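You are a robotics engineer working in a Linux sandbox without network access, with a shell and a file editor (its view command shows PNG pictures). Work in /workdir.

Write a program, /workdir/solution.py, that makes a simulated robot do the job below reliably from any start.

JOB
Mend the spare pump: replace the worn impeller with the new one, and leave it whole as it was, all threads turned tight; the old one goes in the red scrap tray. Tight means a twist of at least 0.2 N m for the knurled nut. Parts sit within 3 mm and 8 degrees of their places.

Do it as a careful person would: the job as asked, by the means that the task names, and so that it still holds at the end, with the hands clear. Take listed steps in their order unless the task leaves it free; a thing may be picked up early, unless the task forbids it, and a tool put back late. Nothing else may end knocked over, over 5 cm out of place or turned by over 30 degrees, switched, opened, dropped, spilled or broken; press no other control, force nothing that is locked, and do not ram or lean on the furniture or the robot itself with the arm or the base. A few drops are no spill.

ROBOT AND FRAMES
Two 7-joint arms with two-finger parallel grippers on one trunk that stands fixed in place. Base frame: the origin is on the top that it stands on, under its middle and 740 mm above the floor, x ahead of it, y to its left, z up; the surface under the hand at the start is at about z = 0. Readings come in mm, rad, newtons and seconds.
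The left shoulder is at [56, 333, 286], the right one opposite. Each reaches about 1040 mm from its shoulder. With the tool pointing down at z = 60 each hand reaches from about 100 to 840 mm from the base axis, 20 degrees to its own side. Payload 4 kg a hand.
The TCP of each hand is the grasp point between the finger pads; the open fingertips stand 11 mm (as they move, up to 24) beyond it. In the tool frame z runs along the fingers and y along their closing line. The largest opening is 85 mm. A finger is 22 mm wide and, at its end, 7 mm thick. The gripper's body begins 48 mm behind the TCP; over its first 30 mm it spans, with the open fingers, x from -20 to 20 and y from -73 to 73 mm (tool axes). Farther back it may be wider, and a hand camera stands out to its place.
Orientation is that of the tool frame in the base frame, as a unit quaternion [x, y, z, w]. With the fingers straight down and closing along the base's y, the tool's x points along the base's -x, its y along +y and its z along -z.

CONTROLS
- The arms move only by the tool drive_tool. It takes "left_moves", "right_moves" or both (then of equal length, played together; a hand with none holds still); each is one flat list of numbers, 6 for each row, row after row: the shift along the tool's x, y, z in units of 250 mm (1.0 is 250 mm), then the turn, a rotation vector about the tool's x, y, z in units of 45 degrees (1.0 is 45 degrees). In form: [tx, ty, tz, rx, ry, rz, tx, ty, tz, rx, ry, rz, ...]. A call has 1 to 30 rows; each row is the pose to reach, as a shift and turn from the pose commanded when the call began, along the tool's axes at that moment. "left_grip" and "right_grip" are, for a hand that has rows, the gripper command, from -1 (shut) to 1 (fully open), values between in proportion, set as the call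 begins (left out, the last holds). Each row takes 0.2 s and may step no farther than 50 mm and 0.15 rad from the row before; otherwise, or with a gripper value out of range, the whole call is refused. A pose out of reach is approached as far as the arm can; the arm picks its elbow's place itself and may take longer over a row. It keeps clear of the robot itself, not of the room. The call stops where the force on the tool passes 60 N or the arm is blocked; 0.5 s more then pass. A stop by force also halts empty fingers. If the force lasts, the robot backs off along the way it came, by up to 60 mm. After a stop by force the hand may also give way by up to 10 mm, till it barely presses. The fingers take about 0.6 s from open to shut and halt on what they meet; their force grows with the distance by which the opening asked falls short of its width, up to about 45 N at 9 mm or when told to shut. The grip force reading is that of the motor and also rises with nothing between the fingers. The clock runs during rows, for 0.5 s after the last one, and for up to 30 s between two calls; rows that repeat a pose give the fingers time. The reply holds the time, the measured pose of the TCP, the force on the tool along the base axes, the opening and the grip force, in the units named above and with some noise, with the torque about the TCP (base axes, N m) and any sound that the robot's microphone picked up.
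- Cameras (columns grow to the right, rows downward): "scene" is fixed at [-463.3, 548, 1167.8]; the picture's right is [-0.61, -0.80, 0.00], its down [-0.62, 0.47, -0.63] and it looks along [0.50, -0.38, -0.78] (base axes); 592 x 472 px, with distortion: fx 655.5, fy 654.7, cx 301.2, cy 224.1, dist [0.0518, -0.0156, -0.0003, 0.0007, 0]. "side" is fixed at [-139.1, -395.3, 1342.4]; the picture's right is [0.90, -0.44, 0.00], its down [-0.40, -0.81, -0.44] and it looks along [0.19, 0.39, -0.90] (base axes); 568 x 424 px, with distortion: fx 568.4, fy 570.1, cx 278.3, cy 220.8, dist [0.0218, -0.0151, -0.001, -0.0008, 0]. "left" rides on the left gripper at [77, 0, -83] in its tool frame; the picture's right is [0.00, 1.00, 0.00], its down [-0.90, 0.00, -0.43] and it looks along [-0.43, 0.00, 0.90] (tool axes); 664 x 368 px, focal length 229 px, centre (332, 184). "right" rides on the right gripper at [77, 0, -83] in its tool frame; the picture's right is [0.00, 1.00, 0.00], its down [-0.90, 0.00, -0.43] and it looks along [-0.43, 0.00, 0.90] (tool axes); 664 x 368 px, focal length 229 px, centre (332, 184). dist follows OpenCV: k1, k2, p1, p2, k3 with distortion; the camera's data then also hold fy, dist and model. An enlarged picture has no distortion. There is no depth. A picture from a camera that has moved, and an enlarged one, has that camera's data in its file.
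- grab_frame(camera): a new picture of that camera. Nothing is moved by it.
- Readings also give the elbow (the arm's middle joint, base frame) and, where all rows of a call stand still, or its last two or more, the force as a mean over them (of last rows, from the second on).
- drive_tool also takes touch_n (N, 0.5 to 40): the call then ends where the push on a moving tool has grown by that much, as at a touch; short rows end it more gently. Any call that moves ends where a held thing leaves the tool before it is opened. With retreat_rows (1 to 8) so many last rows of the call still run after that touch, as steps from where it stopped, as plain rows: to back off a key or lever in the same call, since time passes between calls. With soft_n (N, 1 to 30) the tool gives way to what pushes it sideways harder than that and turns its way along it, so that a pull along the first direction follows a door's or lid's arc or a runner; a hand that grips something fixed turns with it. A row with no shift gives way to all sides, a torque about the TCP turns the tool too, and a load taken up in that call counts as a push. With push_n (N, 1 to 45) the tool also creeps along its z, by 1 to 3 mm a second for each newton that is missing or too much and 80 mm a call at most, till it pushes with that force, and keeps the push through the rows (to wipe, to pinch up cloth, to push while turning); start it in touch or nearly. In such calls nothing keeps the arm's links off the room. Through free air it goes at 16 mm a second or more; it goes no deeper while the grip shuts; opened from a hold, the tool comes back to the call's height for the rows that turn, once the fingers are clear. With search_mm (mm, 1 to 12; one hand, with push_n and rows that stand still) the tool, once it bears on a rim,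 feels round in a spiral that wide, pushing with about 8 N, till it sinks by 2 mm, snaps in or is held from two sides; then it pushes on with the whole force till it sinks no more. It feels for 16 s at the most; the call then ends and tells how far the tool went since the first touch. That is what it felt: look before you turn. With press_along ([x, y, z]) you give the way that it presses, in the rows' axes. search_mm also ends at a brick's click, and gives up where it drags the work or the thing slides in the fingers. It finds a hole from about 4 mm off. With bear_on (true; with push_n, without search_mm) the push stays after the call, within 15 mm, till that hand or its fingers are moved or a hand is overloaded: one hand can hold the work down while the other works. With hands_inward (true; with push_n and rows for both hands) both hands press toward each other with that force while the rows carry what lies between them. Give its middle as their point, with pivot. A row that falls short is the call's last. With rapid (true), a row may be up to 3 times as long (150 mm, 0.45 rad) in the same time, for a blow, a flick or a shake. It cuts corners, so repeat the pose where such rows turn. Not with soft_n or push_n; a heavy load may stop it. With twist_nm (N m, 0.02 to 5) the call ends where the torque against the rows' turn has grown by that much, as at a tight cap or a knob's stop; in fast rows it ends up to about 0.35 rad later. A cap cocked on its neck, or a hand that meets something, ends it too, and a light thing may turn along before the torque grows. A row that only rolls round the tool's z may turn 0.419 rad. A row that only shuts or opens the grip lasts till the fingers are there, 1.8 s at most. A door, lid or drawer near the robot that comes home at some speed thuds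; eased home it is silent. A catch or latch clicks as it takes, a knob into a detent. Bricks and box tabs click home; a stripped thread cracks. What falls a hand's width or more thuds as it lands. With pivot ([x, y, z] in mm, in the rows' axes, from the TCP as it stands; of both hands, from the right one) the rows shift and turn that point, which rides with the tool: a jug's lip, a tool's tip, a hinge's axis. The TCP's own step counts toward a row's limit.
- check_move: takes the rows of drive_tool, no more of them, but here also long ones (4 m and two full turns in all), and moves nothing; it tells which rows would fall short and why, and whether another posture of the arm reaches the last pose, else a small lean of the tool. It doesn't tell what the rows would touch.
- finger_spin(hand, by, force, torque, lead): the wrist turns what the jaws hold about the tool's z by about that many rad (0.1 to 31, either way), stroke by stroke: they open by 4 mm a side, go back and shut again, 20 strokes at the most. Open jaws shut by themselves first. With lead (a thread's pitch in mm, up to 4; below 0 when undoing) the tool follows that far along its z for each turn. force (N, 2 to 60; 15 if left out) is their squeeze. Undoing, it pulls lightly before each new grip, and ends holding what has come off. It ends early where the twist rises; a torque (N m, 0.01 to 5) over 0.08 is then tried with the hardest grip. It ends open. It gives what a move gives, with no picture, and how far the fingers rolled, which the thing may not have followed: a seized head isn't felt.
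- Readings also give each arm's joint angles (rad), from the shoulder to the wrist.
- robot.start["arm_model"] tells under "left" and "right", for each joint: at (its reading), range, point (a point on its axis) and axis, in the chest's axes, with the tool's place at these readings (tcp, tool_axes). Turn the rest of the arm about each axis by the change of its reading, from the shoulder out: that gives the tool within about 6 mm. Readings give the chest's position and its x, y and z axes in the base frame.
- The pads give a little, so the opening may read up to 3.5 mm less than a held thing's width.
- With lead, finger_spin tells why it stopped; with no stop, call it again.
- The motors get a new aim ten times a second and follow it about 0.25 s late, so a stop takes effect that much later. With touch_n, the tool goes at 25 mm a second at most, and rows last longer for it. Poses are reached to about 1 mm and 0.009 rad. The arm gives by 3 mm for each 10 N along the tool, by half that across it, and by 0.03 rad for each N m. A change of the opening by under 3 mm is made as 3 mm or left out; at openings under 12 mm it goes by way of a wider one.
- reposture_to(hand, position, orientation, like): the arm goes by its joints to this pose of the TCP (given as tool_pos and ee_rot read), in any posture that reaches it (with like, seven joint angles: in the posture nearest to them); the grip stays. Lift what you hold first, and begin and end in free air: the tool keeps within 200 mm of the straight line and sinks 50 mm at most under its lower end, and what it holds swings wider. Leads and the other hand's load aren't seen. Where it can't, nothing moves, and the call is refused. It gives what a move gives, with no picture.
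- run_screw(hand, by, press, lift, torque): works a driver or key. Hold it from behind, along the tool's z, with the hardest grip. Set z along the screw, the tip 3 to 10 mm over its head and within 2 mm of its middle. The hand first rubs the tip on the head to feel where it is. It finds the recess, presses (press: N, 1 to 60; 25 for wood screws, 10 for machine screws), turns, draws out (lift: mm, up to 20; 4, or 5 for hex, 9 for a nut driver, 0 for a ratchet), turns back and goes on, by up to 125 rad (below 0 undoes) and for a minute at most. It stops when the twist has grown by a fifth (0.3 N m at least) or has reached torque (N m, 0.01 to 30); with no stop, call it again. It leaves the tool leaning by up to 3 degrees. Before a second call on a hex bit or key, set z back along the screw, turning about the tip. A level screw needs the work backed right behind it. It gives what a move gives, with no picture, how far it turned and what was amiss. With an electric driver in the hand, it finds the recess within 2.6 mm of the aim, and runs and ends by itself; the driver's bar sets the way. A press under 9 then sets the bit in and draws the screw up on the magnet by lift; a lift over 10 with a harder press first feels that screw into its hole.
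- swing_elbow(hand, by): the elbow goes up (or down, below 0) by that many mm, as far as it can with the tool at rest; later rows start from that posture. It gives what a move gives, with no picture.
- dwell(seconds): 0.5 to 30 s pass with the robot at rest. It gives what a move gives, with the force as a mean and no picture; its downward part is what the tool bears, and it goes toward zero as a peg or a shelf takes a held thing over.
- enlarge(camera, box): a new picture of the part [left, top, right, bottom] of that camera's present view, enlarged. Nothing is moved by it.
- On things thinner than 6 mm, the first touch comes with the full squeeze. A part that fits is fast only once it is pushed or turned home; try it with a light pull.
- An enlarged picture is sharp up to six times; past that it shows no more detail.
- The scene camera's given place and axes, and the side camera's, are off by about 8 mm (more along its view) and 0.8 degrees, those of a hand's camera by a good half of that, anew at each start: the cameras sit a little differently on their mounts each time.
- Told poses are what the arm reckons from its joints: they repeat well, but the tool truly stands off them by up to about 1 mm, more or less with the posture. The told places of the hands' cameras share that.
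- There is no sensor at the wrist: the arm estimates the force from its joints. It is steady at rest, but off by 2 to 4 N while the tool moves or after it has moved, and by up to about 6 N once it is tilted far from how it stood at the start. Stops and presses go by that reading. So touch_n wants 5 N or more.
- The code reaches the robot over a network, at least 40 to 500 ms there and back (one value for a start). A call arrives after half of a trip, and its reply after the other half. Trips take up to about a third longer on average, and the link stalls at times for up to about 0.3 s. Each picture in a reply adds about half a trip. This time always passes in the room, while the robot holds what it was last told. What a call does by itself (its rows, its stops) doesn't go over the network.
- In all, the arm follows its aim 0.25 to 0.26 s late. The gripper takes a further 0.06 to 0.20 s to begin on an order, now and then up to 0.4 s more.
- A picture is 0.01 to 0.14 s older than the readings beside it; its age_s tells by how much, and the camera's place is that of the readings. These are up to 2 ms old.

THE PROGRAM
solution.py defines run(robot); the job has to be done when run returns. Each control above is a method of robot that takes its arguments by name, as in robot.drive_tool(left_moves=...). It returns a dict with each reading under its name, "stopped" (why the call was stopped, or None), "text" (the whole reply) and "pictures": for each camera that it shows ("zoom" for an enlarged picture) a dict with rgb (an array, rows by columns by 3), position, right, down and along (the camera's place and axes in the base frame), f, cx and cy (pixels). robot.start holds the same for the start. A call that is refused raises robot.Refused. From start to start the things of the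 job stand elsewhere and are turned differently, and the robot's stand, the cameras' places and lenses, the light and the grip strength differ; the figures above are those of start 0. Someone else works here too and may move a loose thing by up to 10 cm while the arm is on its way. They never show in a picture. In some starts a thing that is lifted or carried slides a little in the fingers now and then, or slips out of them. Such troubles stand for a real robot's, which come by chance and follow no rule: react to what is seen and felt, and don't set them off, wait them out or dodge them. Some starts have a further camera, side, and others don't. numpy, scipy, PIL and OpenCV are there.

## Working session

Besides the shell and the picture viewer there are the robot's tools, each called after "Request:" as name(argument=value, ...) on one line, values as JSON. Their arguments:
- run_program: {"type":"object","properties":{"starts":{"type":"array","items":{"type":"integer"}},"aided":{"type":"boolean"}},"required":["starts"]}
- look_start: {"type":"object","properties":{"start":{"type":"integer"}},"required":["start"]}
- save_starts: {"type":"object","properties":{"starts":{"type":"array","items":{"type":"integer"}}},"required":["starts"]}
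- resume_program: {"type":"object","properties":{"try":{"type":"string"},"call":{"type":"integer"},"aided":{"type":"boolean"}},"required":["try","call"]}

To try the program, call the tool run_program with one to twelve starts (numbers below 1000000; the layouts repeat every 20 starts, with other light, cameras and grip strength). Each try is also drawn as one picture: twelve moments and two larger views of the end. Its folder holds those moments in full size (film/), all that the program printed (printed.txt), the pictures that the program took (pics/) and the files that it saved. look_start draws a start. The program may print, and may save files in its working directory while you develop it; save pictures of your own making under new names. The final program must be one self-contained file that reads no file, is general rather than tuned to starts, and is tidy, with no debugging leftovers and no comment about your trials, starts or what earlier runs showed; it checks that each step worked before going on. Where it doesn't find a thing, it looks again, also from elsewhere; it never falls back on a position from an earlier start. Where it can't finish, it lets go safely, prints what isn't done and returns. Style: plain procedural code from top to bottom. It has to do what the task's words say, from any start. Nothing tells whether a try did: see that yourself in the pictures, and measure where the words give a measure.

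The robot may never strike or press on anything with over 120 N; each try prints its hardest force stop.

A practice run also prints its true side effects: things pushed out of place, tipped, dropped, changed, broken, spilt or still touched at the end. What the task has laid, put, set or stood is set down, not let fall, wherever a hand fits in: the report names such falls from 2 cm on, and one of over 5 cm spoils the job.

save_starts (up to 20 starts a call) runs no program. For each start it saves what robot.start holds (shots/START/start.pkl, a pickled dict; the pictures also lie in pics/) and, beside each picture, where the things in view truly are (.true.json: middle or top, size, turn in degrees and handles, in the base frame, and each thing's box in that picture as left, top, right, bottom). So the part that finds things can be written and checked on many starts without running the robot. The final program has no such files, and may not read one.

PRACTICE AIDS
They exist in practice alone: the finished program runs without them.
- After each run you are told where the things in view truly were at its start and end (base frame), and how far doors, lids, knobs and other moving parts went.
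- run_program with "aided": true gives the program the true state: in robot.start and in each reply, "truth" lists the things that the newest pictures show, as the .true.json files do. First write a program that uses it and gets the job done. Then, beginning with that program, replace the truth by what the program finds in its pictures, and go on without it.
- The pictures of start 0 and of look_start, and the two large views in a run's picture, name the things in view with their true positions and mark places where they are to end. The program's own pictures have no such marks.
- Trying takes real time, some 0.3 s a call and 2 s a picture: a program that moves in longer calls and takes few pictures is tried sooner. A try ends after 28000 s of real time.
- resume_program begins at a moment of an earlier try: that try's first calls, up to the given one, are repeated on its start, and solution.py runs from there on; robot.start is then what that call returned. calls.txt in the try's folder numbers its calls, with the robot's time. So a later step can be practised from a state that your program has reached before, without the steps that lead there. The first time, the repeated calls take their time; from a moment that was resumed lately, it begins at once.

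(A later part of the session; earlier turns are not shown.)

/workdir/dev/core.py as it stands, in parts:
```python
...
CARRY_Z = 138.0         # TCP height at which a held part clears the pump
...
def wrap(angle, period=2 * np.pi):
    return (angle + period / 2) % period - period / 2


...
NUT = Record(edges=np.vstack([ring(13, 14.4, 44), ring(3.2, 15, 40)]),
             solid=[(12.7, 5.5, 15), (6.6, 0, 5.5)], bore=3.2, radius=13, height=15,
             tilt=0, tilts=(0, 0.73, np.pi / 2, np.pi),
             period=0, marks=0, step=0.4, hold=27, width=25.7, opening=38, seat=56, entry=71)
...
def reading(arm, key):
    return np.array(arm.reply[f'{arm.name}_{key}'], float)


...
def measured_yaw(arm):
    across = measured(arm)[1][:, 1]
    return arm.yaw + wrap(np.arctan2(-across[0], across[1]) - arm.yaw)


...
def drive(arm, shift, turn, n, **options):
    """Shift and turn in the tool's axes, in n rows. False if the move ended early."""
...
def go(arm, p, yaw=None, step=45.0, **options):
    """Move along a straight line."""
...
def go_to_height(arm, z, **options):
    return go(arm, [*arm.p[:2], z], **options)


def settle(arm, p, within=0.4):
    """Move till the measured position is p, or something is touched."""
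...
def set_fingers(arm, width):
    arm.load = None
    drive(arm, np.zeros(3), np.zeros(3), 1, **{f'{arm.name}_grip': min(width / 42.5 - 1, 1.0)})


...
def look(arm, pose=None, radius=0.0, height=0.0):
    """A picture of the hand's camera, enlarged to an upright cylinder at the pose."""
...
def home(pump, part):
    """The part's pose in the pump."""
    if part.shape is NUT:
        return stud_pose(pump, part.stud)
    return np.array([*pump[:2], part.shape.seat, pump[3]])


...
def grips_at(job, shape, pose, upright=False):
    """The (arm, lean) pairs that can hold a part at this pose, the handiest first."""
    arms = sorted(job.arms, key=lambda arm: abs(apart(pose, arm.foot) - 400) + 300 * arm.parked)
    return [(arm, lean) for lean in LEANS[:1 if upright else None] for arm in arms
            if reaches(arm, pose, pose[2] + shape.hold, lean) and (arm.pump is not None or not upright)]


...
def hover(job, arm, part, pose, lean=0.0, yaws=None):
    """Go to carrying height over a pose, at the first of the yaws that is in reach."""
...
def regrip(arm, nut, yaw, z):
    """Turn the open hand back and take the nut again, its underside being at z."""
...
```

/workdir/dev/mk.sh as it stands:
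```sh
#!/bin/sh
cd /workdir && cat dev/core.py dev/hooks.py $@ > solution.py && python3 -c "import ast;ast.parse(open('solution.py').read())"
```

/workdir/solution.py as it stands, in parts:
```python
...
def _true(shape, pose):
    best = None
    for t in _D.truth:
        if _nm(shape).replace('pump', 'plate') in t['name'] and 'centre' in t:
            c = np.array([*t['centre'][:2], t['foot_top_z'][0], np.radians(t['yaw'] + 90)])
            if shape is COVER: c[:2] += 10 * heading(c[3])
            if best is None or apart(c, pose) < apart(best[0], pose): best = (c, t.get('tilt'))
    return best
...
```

Request:
run_program(starts=[318,404,405,406,407,408,409,410,411,412,413,414])

```text
start 318: the program ran to its end; ended at 1363 s after 651 calls; force stops 0; side effects: none; picture: runs/050_start318/film.png
truly, at the start (base frame, mm): new impeller middle [75.0, 158.0, 13.0], turned -65.0 degrees; wear plate middle [210.0, 50.0, 53.0], turned -90.0 degrees; pump cover middle [200.0, 50.0, 66.0], turned -90.0 degrees; knurled nut middle [237.0, 3.0, 63.0], turned -90.0 degrees; knurled nut middle [237.0, 97.0, 63.0], turned -90.0 degrees; knurled nut middle [156.0, 50.0, 63.0], turned -90.0 degrees; worn impeller middle [210.0, 50.0, 45.0], turned -90.0 degrees; red scrap tray top [190.0, -220.0, 4.0], turned -90.0 degrees; leaflet middle [537.0, 182.0, 133.0], turned -89.0 degrees; parts box middle [560.0, 490.0, 58.0], turned -85.0 degrees; scrap tray middle [190.0, -220.0, 15.0], turned -90.0 degrees; thread tape middle [570.0, -430.0, 8.0], turned -90.0 degrees
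truly, at the end (base frame, mm): new impeller middle [210.0, 50.0, 45.0], turned 0.0 degrees; wear plate middle [210.0, 50.0, 53.0], turned -90.0 degrees; pump cover middle [200.0, 50.0, 66.0], turned -90.0 degrees; knurled nut middle [237.0, 3.0, 63.0], turned 50.0 degrees; knurled nut middle [237.0, 97.0, 63.0], turned -4.0 degrees; knurled nut middle [156.0, 50.0, 63.0], turned 57.0 degrees; worn impeller middle [190.0, -222.0, 17.0], turned -105.0 degrees; red scrap tray top [190.0, -220.0, 4.0], turned -90.0 degrees
The pump is mended.

start 404: the program ran to its end; ended at 1540 s after 720 calls; force stops 0; side effects: none; picture: runs/050_start404/film.png
truly, at the start (base frame, mm): new impeller middle [321.0, 176.0, 13.0], turned -171.0 degrees; wear plate middle [210.0, 50.0, 53.0], turned -90.0 degrees; pump cover middle [200.0, 50.0, 66.0], turned -90.0 degrees; knurled nut middle [237.0, 3.0, 63.0], turned -90.0 degrees; knurled nut middle [237.0, 97.0, 63.0], turned -90.0 degrees; knurled nut middle [156.0, 50.0, 63.0], turned -90.0 degrees; worn impeller middle [210.0, 50.0, 45.0], turned -90.0 degrees; red scrap tray top [190.0, -220.0, 4.0], turned -90.0 degrees; leaflet middle [502.0, 4.0, 133.0], turned -95.0 degrees; parts box middle [560.0, 490.0, 58.0], turned -85.0 degrees; scrap tray middle [190.0, -220.0, 15.0], turned -90.0 degrees
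truly, at the end (base frame, mm): new impeller middle [211.0, 50.0, 45.0], turned 180.0 degrees; wear plate middle [211.0, 50.0, 53.0], turned -89.0 degrees; pump cover middle [201.0, 50.0, 66.0], turned -90.0 degrees; knurled nut middle [237.0, 3.0, 63.0], turned 8.0 degrees; knurled nut middle [237.0, 97.0, 63.0], turned 16.0 degrees; knurled nut middle [156.0, 50.0, 63.0], turned -7.0 degrees; worn impeller middle [191.0, -222.0, 17.0], turned -105.0 degrees; red scrap tray top [190.0, -220.0, 4.0], turned -90.0 degrees
Searching, since the pump cover is not where it was.
The pump is mended.

start 405: the program ran to its end; ended at 1402 s after 683 calls; force stops 0; side effects: none; picture: runs/050_start405/film.png
truly, at the start (base frame, mm): new impeller middle [329.0, 434.0, 13.0], turned -163.0 degrees; wear plate middle [210.0, 200.0, 53.0], turned -90.0 degrees; pump cover middle [200.0, 200.0, 66.0], turned -90.0 degrees; knurled nut middle [237.0, 153.0, 63.0], turned -90.0 degrees; knurled nut middle [237.0, 247.0, 63.0], turned -90.0 degrees; knurled nut middle [156.0, 200.0, 63.0], turned -90.0 degrees; worn impeller middle [210.0, 200.0, 45.0], turned -90.0 degrees; red scrap tray top [190.0, -70.0, 4.0], turned -90.0 degrees; leaflet middle [499.0, 197.0, 133.0], turned -93.0 degrees; parts box middle [560.0, 640.0, 58.0], turned -85.0 degrees; scrap tray middle [190.0, -70.0, 15.0], turned -90.0 degrees
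truly, at the end (base frame, mm): new impeller middle [210.0, 200.0, 45.0], turned 180.0 degrees; wear plate middle [210.0, 201.0, 53.0], turned -90.0 degrees; pump cover middle [200.0, 201.0, 66.0], turned -90.0 degrees; knurled nut middle [237.0, 153.0, 63.0], turned 1.0 degrees; knurled nut middle [237.0, 247.0, 63.0], turned 9.0 degrees; knurled nut middle [156.0, 200.0, 63.0], turned 34.0 degrees; worn impeller middle [192.0, -67.0, 17.0], turned -101.0 degrees; red scrap tray top [190.0, -70.0, 4.0], turned -90.0 degrees
The pump is mended.

start 406: the program ran to its end; ended at 1230 s after 678 calls; force stops 0; side effects: none; picture: runs/050_start406/film.png
truly, at the start (base frame, mm): new impeller middle [179.0, 196.0, 13.0], turned 90.0 degrees; wear plate middle [210.0, 50.0, 53.0], turned -90.0 degrees; pump cover middle [200.0, 50.0, 66.0], turned -90.0 degrees; knurled nut middle [237.0, 3.0, 63.0], turned -90.0 degrees; knurled nut middle [237.0, 97.0, 63.0], turned -90.0 degrees; knurled nut middle [156.0, 50.0, 63.0], turned -90.0 degrees; worn impeller middle [210.0, 50.0, 45.0], turned -90.0 degrees; red scrap tray top [190.0, -220.0, 4.0], turned -90.0 degrees; leaflet middle [495.0, -69.0, 133.0], turned -96.0 degrees; scrap tray middle [190.0, -220.0, 15.0], turned -90.0 degrees; parts box middle [560.0, 490.0, 58.0], turned -85.0 degrees
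truly, at the end (base frame, mm): new impeller middle [210.0, 50.0, 45.0], turned 90.0 degrees; wear plate middle [210.0, 50.0, 53.0], turned -90.0 degrees; pump cover middle [201.0, 50.0, 66.0], turned -90.0 degrees; knurled nut middle [237.0, 3.0, 63.0], turned -72.0 degrees; knurled nut middle [237.0, 97.0, 63.0], turned -66.0 degrees; knurled nut middle [156.0, 50.0, 63.0], turned 3.0 degrees; worn impeller middle [190.0, -222.0, 17.0], turned -105.0 degrees; red scrap tray top [190.0, -220.0, 4.0], turned -90.0 degrees
The pump is mended.

start 407: the program ran to its end; ended at 1417 s after 701 calls; force stops 0; side effects: none; picture: runs/050_start407/film.png
truly, at the start (base frame, mm): new impeller middle [567.0, 372.0, 13.0], turned -170.0 degrees; wear plate middle [290.0, 134.0, 53.0], turned -135.0 degrees; pump cover middle [283.0, 141.0, 66.0], turned -135.0 degrees; knurled nut middle [276.0, 82.0, 63.0], turned -135.0 degrees; knurled nut middle [342.0, 148.0, 63.0], turned -135.0 degrees; knurled nut middle [252.0, 173.0, 63.0], turned -135.0 degrees; worn impeller middle [290.0, 134.0, 45.0], turned -135.0 degrees; red scrap tray top [209.0, 260.0, 4.0], turned 135.0 degrees; leaflet middle [512.0, -48.0, 133.0], turned -128.0 degrees; scrap tray middle [209.0, 260.0, 15.0], turned 135.0 degrees
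truly, at the end (base frame, mm): new impeller middle [290.0, 135.0, 45.0], turned 135.0 degrees; wear plate middle [290.0, 134.0, 53.0], turned -132.0 degrees; pump cover middle [283.0, 141.0, 66.0], turned -135.0 degrees; knurled nut middle [276.0, 82.0, 63.0], turned -51.0 degrees; knurled nut middle [342.0, 148.0, 63.0], turned 98.0 degrees; knurled nut middle [252.0, 173.0, 63.0], turned -44.0 degrees; worn impeller middle [219.0, 264.0, 17.0], turned -123.0 degrees; red scrap tray top [209.0, 260.0, 4.0], turned 135.0 degrees
The pump is mended.

start 408: the program ran to its end; ended at 2386 s after 1000 calls; force stops 0; side effects: none; picture: runs/050_start408/film.png
truly, at the start (base frame, mm): new impeller middle [120.0, 1.0, 13.0], turned -98.0 degrees; wear plate middle [260.0, -200.0, 53.0], turned -90.0 degrees; pump cover middle [250.0, -200.0, 66.0], turned -90.0 degrees; knurled nut middle [287.0, -247.0, 63.0], turned -90.0 degrees; knurled nut middle [287.0, -153.0, 63.0], turned -90.0 degrees; knurled nut middle [206.0, -200.0, 63.0], turned -90.0 degrees; worn impeller middle [260.0, -200.0, 45.0], turned -90.0 degrees; red scrap tray top [240.0, -470.0, 4.0], turned -90.0 degrees; leaflet middle [562.0, -157.0, 133.0], turned -91.0 degrees; parts box middle [610.0, 240.0, 58.0], turned -85.0 degrees; scrap tray middle [240.0, -470.0, 15.0], turned -90.0 degrees
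truly, at the end (base frame, mm): new impeller middle [260.0, -200.0, 45.0], turned -90.0 degrees; wear plate middle [260.0, -199.0, 53.0], turned -87.0 degrees; pump cover middle [251.0, -200.0, 66.0], turned -90.0 degrees; knurled nut middle [287.0, -247.0, 63.0], turned -28.0 degrees; knurled nut middle [287.0, -153.0, 63.0], turned 81.0 degrees; knurled nut middle [206.0, -200.0, 63.0], turned -76.0 degrees; worn impeller middle [248.0, -470.0, 17.0], turned 163.0 degrees; red scrap tray top [240.0, -470.0, 4.0], turned -90.0 degrees
Searching, since the knurled nut slipped out of the fingers.
The pump is mended.

start 409: the program ran to its end; ended at 1399 s after 759 calls; force stops 0; side effects: none; picture: runs/050_start409/film.png
truly, at the start (base frame, mm): new impeller middle [296.0, 102.0, 13.0], turned 48.0 degrees; wear plate middle [325.0, -170.0, 53.0], turned -45.0 degrees; pump cover middle [318.0, -177.0, 66.0], turned -45.0 degrees; knurled nut middle [377.0, -184.0, 63.0], turned -45.0 degrees; knurled nut middle [311.0, -117.0, 63.0], turned -45.0 degrees; knurled nut middle [287.0, -208.0, 63.0], turned -45.0 degrees; worn impeller middle [325.0, -170.0, 45.0], turned -45.0 degrees; red scrap tray top [502.0, -375.0, 4.0], turned -45.0 degrees; leaflet middle [573.0, -28.0, 133.0], turned -55.0 degrees; scrap tray middle [502.0, -375.0, 15.0], turned -45.0 degrees
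truly, at the end (base frame, mm): new impeller middle [326.0, -170.0, 45.0], turned 45.0 degrees; wear plate middle [326.0, -169.0, 53.0], turned -44.0 degrees; pump cover middle [319.0, -176.0, 66.0], turned -45.0 degrees; knurled nut middle [377.0, -184.0, 63.0], turned 35.0 degrees; knurled nut middle [311.0, -117.0, 63.0], turned 37.0 degrees; knurled nut middle [287.0, -208.0, 63.0], turned 45.0 degrees; worn impeller middle [509.0, -367.0, 17.0], turned -83.0 degrees; red scrap tray top [502.0, -375.0, 4.0], turned -45.0 degrees; parts box middle [262.0, 389.0, 58.0], turned -40.0 degrees
Searching, since the worn impeller slipped out of the fingers.
Searching, since the new impeller slipped out of the fingers.
The pump is mended.

start 410: the program ran to its end; ended at 1257 s after 640 calls; force stops 0; side effects: none; picture: runs/050_start410/film.png
truly, at the start (base frame, mm): new impeller middle [199.0, 274.0, 13.0], turned 133.0 degrees; wear plate middle [210.0, 50.0, 53.0], turned -90.0 degrees; pump cover middle [200.0, 50.0, 66.0], turned -90.0 degrees; knurled nut middle [237.0, 3.0, 63.0], turned -90.0 degrees; knurled nut middle [237.0, 97.0, 63.0], turned -90.0 degrees; knurled nut middle [156.0, 50.0, 63.0], turned -90.0 degrees; worn impeller middle [210.0, 50.0, 45.0], turned -90.0 degrees; red scrap tray top [190.0, -220.0, 4.0], turned -90.0 degrees; leaflet middle [499.0, 160.0, 133.0], turned -90.0 degrees; scrap tray middle [190.0, -220.0, 15.0], turned -90.0 degrees; parts box middle [560.0, 490.0, 58.0], turned -85.0 degrees
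truly, at the end (base frame, mm): new impeller middle [210.0, 50.0, 45.0], turned 90.0 degrees; wear plate middle [210.0, 50.0, 53.0], turned -90.0 degrees; pump cover middle [201.0, 50.0, 66.0], turned -90.0 degrees; knurled nut middle [237.0, 3.0, 63.0], turned -60.0 degrees; knurled nut middle [237.0, 97.0, 63.0], turned -3.0 degrees; knurled nut middle [156.0, 50.0, 63.0], turned 20.0 degrees; worn impeller middle [190.0, -222.0, 17.0], turned -104.0 degrees; red scrap tray top [190.0, -220.0, 4.0], turned -90.0 degrees
The pump is mended.

start 411: the program ran to its end; ended at 1380 s after 747 calls; force stops 0; side effects: none; picture: runs/050_start411/film.png
truly, at the start (base frame, mm): new impeller middle [318.0, 496.0, 13.0], turned -111.0 degrees; wear plate middle [210.0, 250.0, 53.0], turned -90.0 degrees; pump cover middle [200.0, 250.0, 66.0], turned -90.0 degrees; knurled nut middle [237.0, 203.0, 63.0], turned -90.0 degrees; knurled nut middle [237.0, 297.0, 63.0], turned -90.0 degrees; knurled nut middle [156.0, 250.0, 63.0], turned -90.0 degrees; worn impeller middle [210.0, 250.0, 45.0], turned -90.0 degrees; red scrap tray top [190.0, -20.0, 4.0], turned -90.0 degrees; leaflet middle [543.0, 247.0, 133.0], turned -91.0 degrees; scrap tray middle [190.0, -20.0, 15.0], turned -90.0 degrees; parts box middle [560.0, 690.0, 58.0], turned -85.0 degrees; thread tape middle [570.0, -230.0, 8.0], turned -90.0 degrees
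truly, at the end (base frame, mm): new impeller middle [210.0, 250.0, 45.0], turned 180.0 degrees; wear plate middle [210.0, 251.0, 53.0], turned -90.0 degrees; pump cover middle [200.0, 251.0, 66.0], turned -90.0 degrees; knurled nut middle [237.0, 203.0, 63.0], turned -6.0 degrees; knurled nut middle [237.0, 297.0, 63.0], turned -2.0 degrees; knurled nut middle [156.0, 250.0, 63.0], turned -46.0 degrees; worn impeller middle [192.0, -17.0, 17.0], turned -99.0 degrees; red scrap tray top [190.0, -20.0, 4.0], turned -90.0 degrees
The pump is mended.

start 412: the program ran to its end; ended at 1520 s after 785 calls; force stops 0; side effects: none; picture: runs/050_start412/film.png
truly, at the start (base frame, mm): new impeller middle [292.0, 443.0, 13.0], turned 56.0 degrees; wear plate middle [210.0, 250.0, 53.0], turned -90.0 degrees; pump cover middle [200.0, 250.0, 66.0], turned -90.0 degrees; knurled nut middle [237.0, 203.0, 63.0], turned -90.0 degrees; knurled nut middle [237.0, 297.0, 63.0], turned -90.0 degrees; knurled nut middle [156.0, 250.0, 63.0], turned -90.0 degrees; worn impeller middle [210.0, 250.0, 45.0], turned -90.0 degrees; red scrap tray top [190.0, -20.0, 4.0], turned -90.0 degrees; leaflet middle [521.0, 168.0, 133.0], turned -93.0 degrees; parts box middle [560.0, 690.0, 58.0], turned -85.0 degrees; scrap tray middle [190.0, -20.0, 15.0], turned -90.0 degrees; thread tape middle [570.0, -230.0, 8.0], turned -90.0 degrees
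truly, at the end (base frame, mm): new impeller middle [210.0, 250.0, 45.0], turned -90.0 degrees; wear plate middle [210.0, 250.0, 53.0], turned -90.0 degrees; pump cover middle [200.0, 250.0, 66.0], turned -90.0 degrees; knurled nut middle [237.0, 203.0, 63.0], turned 4.0 degrees; knurled nut middle [237.0, 297.0, 63.0], turned -17.0 degrees; knurled nut middle [156.0, 250.0, 63.0], turned 122.0 degrees; worn impeller middle [189.0, -19.0, 17.0], turned -98.0 degrees; red scrap tray top [190.0, -20.0, 4.0], turned -90.0 degrees
The pump is mended.

start 413: the program ran to its end; ended at 1466 s after 707 calls; force stops 0; side effects: none; picture: runs/050_start413/film.png
truly, at the start (base frame, mm): new impeller middle [357.0, 330.0, 13.0], turned 176.0 degrees; wear plate middle [210.0, 50.0, 53.0], turned -90.0 degrees; pump cover middle [200.0, 50.0, 66.0], turned -90.0 degrees; knurled nut middle [237.0, 3.0, 63.0], turned -90.0 degrees; knurled nut middle [237.0, 97.0, 63.0], turned -90.0 degrees; knurled nut middle [156.0, 50.0, 63.0], turned -90.0 degrees; worn impeller middle [210.0, 50.0, 45.0], turned -90.0 degrees; red scrap tray top [190.0, -220.0, 4.0], turned -90.0 degrees; leaflet middle [502.0, 42.0, 133.0], turned -98.0 degrees; parts box middle [560.0, 490.0, 58.0], turned -85.0 degrees; scrap tray middle [190.0, -220.0, 15.0], turned -90.0 degrees
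truly, at the end (base frame, mm): new impeller middle [210.0, 50.0, 45.0], turned 90.0 degrees; wear plate middle [209.0, 51.0, 53.0], turned -88.0 degrees; pump cover middle [200.0, 50.0, 66.0], turned -90.0 degrees; knurled nut middle [237.0, 3.0, 63.0], turned 5.0 degrees; knurled nut middle [237.0, 97.0, 63.0], turned -10.0 degrees; knurled nut middle [156.0, 50.0, 63.0], turned 0.0 degrees; worn impeller middle [190.0, -223.0, 17.0], turned -105.0 degrees; red scrap tray top [190.0, -220.0, 4.0], turned -90.0 degrees
Searching, since the knurled nut is not where it was.
The pump is mended.

start 414: the program ran to its end; ended at 1531 s after 752 calls; force stops 0; side effects: none; picture: runs/050_start414/film.png
truly, at the start (base frame, mm): new impeller middle [266.0, 219.0, 13.0], turned -166.0 degrees; wear plate middle [210.0, 50.0, 53.0], turned -90.0 degrees; pump cover middle [200.0, 50.0, 66.0], turned -90.0 degrees; knurled nut middle [237.0, 3.0, 63.0], turned -90.0 degrees; knurled nut middle [237.0, 97.0, 63.0], turned -90.0 degrees; knurled nut middle [156.0, 50.0, 63.0], turned -90.0 degrees; worn impeller middle [210.0, 50.0, 45.0], turned -90.0 degrees; red scrap tray top [190.0, -220.0, 4.0], turned -90.0 degrees; leaflet middle [500.0, -39.0, 133.0], turned -99.0 degrees; parts box middle [560.0, 490.0, 58.0], turned -85.0 degrees; scrap tray middle [190.0, -220.0, 15.0], turned -90.0 degrees; thread tape middle [570.0, -430.0, 8.0], turned -90.0 degrees
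truly, at the end (base frame, mm): new impeller middle [210.0, 50.0, 45.0], turned 179.0 degrees; wear plate middle [210.0, 51.0, 53.0], turned -85.0 degrees; pump cover middle [201.0, 51.0, 66.0], turned -90.0 degrees; knurled nut middle [237.0, 3.0, 63.0], turned 4.0 degrees; knurled nut middle [237.0, 97.0, 63.0], turned -128.0 degrees; knurled nut middle [156.0, 50.0, 63.0], turned 29.0 degrees; worn impeller middle [190.0, -223.0, 17.0], turned -105.0 degrees; red scrap tray top [190.0, -220.0, 4.0], turned -90.0 degrees
Searching, since the knurled nut slipped out of the fingers.
The pump is mended.
```

```bash
cd /workdir; cmp solution.py dev/core.py && echo same; cat > dev/x_tight.py <<'E'
_recover = recover
_mend = mend
def mend(job, to_do):
    _mend(job, to_do)
    for nut in job.nuts:
        arm = grips_at(job, NUT, nut.pose, True)[0][0]
        nut.pose = home(arm.pump, nut)
        hover(job, arm, nut, nut.pose); set_fingers(arm, NUT.opening)
        look(arm, nut.pose, 20, 15); before = _true(NUT, nut.pose)[0][3]
        settle(arm, np.array([*nut.pose[:2], CARRY_Z]), 1.5); go(arm, nut.pose[:3] + [0, 0, NUT.hold], touch_n=10)
        regrip(arm, nut, arm.yaw, NUT.seat)
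        t0 = reading(arm, 'wrist_torque')[2]; peak = 0; y0 = measured_yaw(arm)
        drive(arm, np.zeros(3), np.array([0, 0, 0.45]), 30, twist_nm=0.2)
        stopped = bool(arm.reply['stopped']); went = np.degrees(y0 - measured_yaw(arm))
        set_fingers(arm, NUT.opening); go_to_height(arm, CARRY_Z)
        look(arm, nut.pose, 20, 15); after = _true(NUT, nut.pose)[0][3]
        print('twist stop', stopped, 'hand %.0f deg, nut %.0f deg' % (went, np.degrees(wrap(before - after))))
E
dev/mk.sh dev/x_tight.py
```

```text
same
```

Request:
run_program(starts=[186,188,192,194], aided=true)

```text
start 186: the program ran to its end; ended at 1263 s after 712 calls; force stops 0; side effects: none; picture: runs/051_start186/film.png
truly, at the start (base frame, mm): new impeller middle [179.0, 196.0, 13.0], turned 90.0 degrees; wear plate middle [210.0, 50.0, 53.0], turned -90.0 degrees; pump cover middle [200.0, 50.0, 66.0], turned -90.0 degrees; knurled nut middle [237.0, 3.0, 63.0], turned -90.0 degrees; knurled nut middle [237.0, 97.0, 63.0], turned -90.0 degrees; knurled nut middle [156.0, 50.0, 63.0], turned -90.0 degrees; worn impeller middle [210.0, 50.0, 45.0], turned -90.0 degrees; red scrap tray top [190.0, -220.0, 4.0], turned -90.0 degrees; leaflet middle [495.0, -69.0, 133.0], turned -96.0 degrees; parts box middle [560.0, 490.0, 58.0], turned -85.0 degrees; scrap tray middle [190.0, -220.0, 15.0], turned -90.0 degrees
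truly, at the end (base frame, mm): new impeller middle [210.0, 50.0, 45.0], turned 90.0 degrees; wear plate middle [210.0, 50.0, 53.0], turned -90.0 degrees; pump cover middle [200.0, 49.0, 66.0], turned -90.0 degrees; knurled nut middle [237.0, 3.0, 63.0], turned -3.0 degrees; knurled nut middle [237.0, 97.0, 63.0], turned 6.0 degrees; knurled nut middle [156.0, 50.0, 63.0], turned 0.0 degrees; worn impeller middle [190.0, -222.0, 17.0], turned -105.0 degrees; red scrap tray top [190.0, -220.0, 4.0], turned -90.0 degrees
twist stop True hand 1 deg, nut 0 deg
twist stop True hand 2 deg, nut 0 deg
twist stop True hand 1 deg, nut 0 deg
The pump is mended.
calls 712 clock 1263.1

start 188: the program ran to its end; ended at 1590 s after 810 calls; force stops 0; side effects: none; picture: runs/051_start188/film.png
truly, at the start (base frame, mm): new impeller middle [120.0, 1.0, 13.0], turned -98.0 degrees; wear plate middle [260.0, -200.0, 53.0], turned -90.0 degrees; pump cover middle [250.0, -200.0, 66.0], turned -90.0 degrees; knurled nut middle [287.0, -247.0, 63.0], turned -90.0 degrees; knurled nut middle [287.0, -153.0, 63.0], turned -90.0 degrees; knurled nut middle [206.0, -200.0, 63.0], turned -90.0 degrees; worn impeller middle [260.0, -200.0, 45.0], turned -90.0 degrees; red scrap tray top [240.0, -470.0, 4.0], turned -90.0 degrees; leaflet middle [562.0, -157.0, 133.0], turned -91.0 degrees; scrap tray middle [240.0, -470.0, 15.0], turned -90.0 degrees
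truly, at the end (base frame, mm): new impeller middle [260.0, -200.0, 45.0], turned -90.0 degrees; wear plate middle [260.0, -200.0, 53.0], turned -87.0 degrees; pump cover middle [251.0, -200.0, 66.0], turned -90.0 degrees; knurled nut middle [287.0, -247.0, 63.0], turned 0.0 degrees; knurled nut middle [287.0, -153.0, 63.0], turned -53.0 degrees; knurled nut middle [206.0, -200.0, 63.0], turned -125.0 degrees; worn impeller middle [250.0, -471.0, 17.0], turned 157.0 degrees; red scrap tray top [240.0, -470.0, 4.0], turned -90.0 degrees
Searching, since the knurled nut slipped out of the fingers.
twist stop True hand 1 deg, nut 0 deg
twist stop True hand 3 deg, nut 0 deg
twist stop True hand 5 deg, nut 0 deg
The pump is mended.
calls 810 clock 1589.6

start 192: the program ran to its end; ended at 575 s after 297 calls; force stops 0; side effects: none; picture: runs/051_start192/film.png
truly, at the start (base frame, mm): new impeller middle [292.0, 443.0, 13.0], turned 56.0 degrees; wear plate middle [210.0, 250.0, 53.0], turned -90.0 degrees; pump cover middle [200.0, 250.0, 66.0], turned -90.0 degrees; knurled nut middle [237.0, 203.0, 63.0], turned -90.0 degrees; knurled nut middle [237.0, 297.0, 63.0], turned -90.0 degrees; knurled nut middle [156.0, 250.0, 63.0], turned -90.0 degrees; worn impeller middle [210.0, 250.0, 45.0], turned -90.0 degrees; red scrap tray top [190.0, -20.0, 4.0], turned -90.0 degrees; parts box middle [560.0, 690.0, 58.0], turned -85.0 degrees; leaflet middle [521.0, 168.0, 133.0], turned -93.0 degrees; scrap tray middle [190.0, -20.0, 15.0], turned -90.0 degrees
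truly, at the end (base frame, mm): new impeller middle [292.0, 443.0, 13.0], turned 56.0 degrees; wear plate middle [210.0, 250.0, 53.0], turned -90.0 degrees; pump cover middle [200.0, 250.0, 66.0], turned -90.0 degrees; knurled nut middle [237.0, 203.0, 63.0], turned -90.0 degrees; knurled nut middle [312.0, 112.0, 8.0], turned 24.0 degrees; knurled nut middle [97.0, 271.0, 13.0], turned 65.0 degrees; worn impeller middle [210.0, 250.0, 45.0], turned -90.0 degrees; red scrap tray top [190.0, -20.0, 4.0], turned -90.0 degrees
Searching, since the knurled nut slipped out of the fingers.
Stopped: the knurled nut lies tipped where no hand can turn it up
Not done: open the pump; scrap the worn impeller; put in the new impeller; put back the wear plate and the cover; tighten the nuts
calls 253 clock 575.2

start 194: the program ran to its end; ended at 2929 s after 1072 calls; force stops 1, the hardest at 74 N; side effects: none; picture: runs/051_start194/film.png
truly, at the start (base frame, mm): new impeller middle [266.0, 219.0, 13.0], turned -166.0 degrees; wear plate middle [210.0, 50.0, 53.0], turned -90.0 degrees; pump cover middle [200.0, 50.0, 66.0], turned -90.0 degrees; knurled nut middle [237.0, 3.0, 63.0], turned -90.0 degrees; knurled nut middle [237.0, 97.0, 63.0], turned -90.0 degrees; knurled nut middle [156.0, 50.0, 63.0], turned -90.0 degrees; worn impeller middle [210.0, 50.0, 45.0], turned -90.0 degrees; red scrap tray top [190.0, -220.0, 4.0], turned -90.0 degrees; leaflet middle [500.0, -39.0, 133.0], turned -99.0 degrees; parts box middle [560.0, 490.0, 58.0], turned -85.0 degrees; scrap tray middle [190.0, -220.0, 15.0], turned -90.0 degrees
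truly, at the end (base frame, mm): new impeller middle [210.0, 50.0, 45.0], turned 180.0 degrees; wear plate middle [211.0, 50.0, 53.0], turned -90.0 degrees; pump cover middle [201.0, 50.0, 66.0], turned -90.0 degrees; knurled nut middle [249.0, -3.0, 15.0], turned 7.0 degrees; knurled nut middle [237.0, 97.0, 63.0], turned 12.0 degrees; knurled nut middle [156.0, 50.0, 63.0], turned -15.0 degrees; worn impeller middle [189.0, -221.0, 17.0], turned -105.0 degrees; red scrap tray top [190.0, -220.0, 4.0], turned -90.0 degrees
Searching, since the knurled nut is not where it was.
Stopped: the knurled nut could not be stood upright
Not done: tighten the nuts
calls 1072 clock 2929.1
```

```bash
cd /workdir; cp dev/core.py solution.py; cmp solution.py runs/050_start414/solution.py && echo restored
```

```text
restored
```

View /workdir/runs/050_start408/film.png

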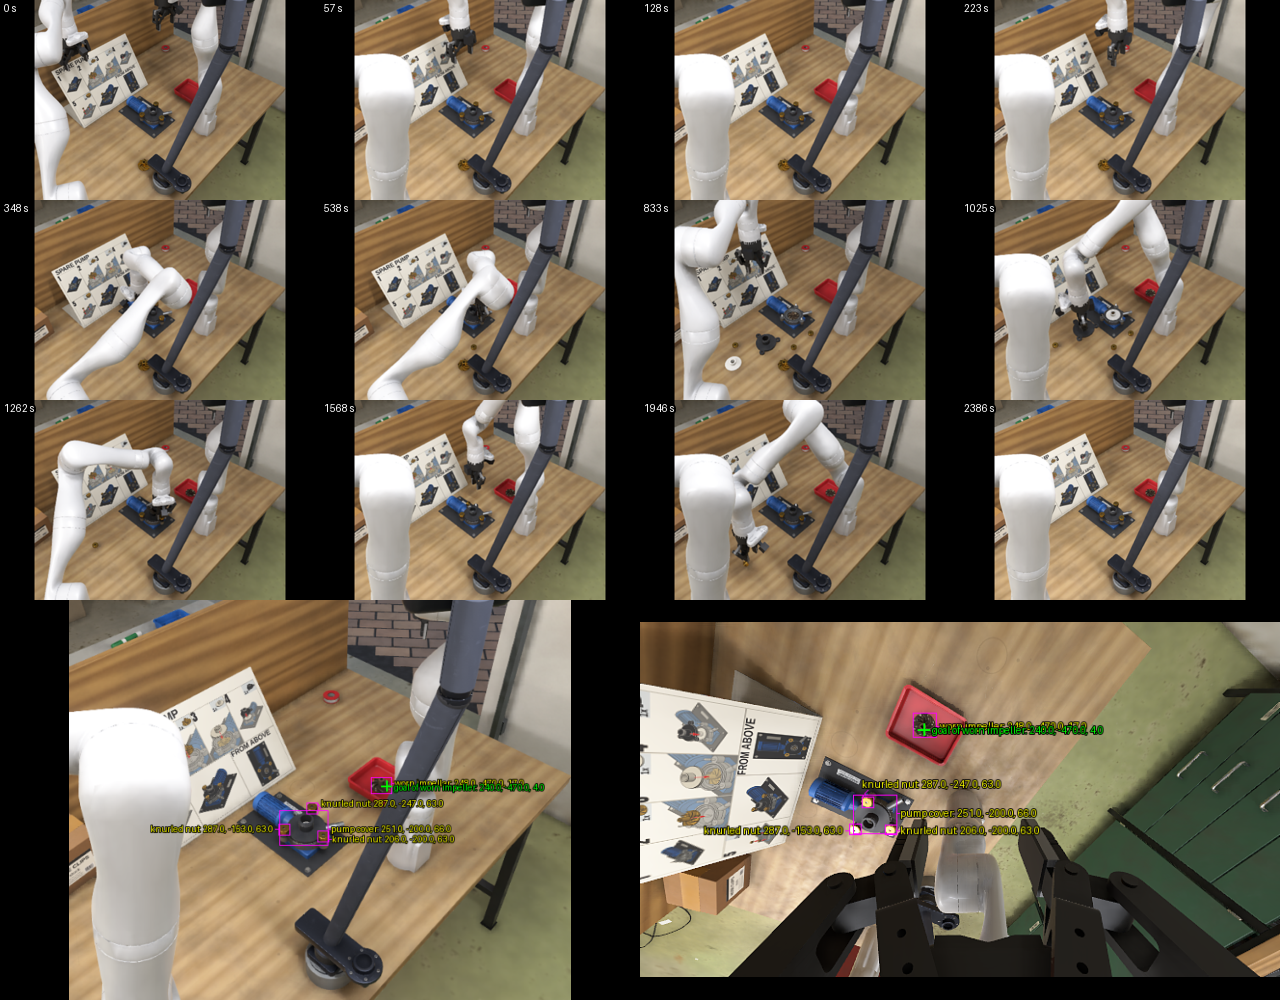

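```bash
cd /workdir; ls runs | tail -20; cat dev/L; cat dev/brief.py; cat dev/mk.sh; diff dev/core.py solution.py && echo same
```

```text
047_start322
047_start323
048_start318
049_start318
050_start318
050_start404
050_start405
050_start406
050_start407
050_start408
050_start409
050_start410
050_start411
050_start412
050_start413
050_start414
051_start186
051_start188
051_start192
051_start194
#!/bin/bash
# L run a b [width] [filter]
awk -v a=$2 -v b=$3 '$1>=a && $1<=b' /workdir/runs/$1/log.txt | sed 's/; the commanded pose.*//; s/np.float64//g; s/  */ /g; s/stopped in row \([0-9]*\) ([a-z]* hand): the /STOP\1 /; s/force on the tool changed by as much as was asked/touch/; s/torque grew by the amount asked/twist/; s/drive \[0.0 0.0 0.0 0.0\]/-/; s/ j[-0-9./]* / /' | grep -v "${5:-XXXX}" | cut -c1-${4:-200}
import sys,glob,re,collections
for r in sys.argv[1:]:
  for d in sorted(glob.glob('/workdir/runs/'+r)):
    ev=[]
    for l in open(d+'/log.txt'):
        t=l.split()
        if len(t)<4 or not t[0].isdigit(): continue
        b=' '.join(t[2:])
        if b.startswith('!') and 'Lost' in b: ev.append(t[0]+':SLIP')
        elif b.startswith('< ') and b.endswith('False') and t[3]!='recognise': ev.append(t[0]+':'+t[3])
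        elif b.startswith('> find') or b.startswith('> recover'): ev.append(t[0]+':'+t[3]+'-'+t[-1])
        elif b.startswith('REFUSED'): ev.append(t[0]+':ref')
        elif 'search_mm' in b: ev.append(t[0]+':search')
        elif re.search(r'sound|heard|crack|thud|left the',b): ev.append(t[0]+':SOUND')
        elif 'passed its limit' in b or 'blocked' in b: ev.append(t[0]+':STOP')
    print(d.split('/')[-1],' '.join(ev))
#!/bin/sh
cd /workdir && cat dev/core.py dev/hooks.py $@ > solution.py && python3 -c "import ast;ast.parse(open('solution.py').read())"
same
```

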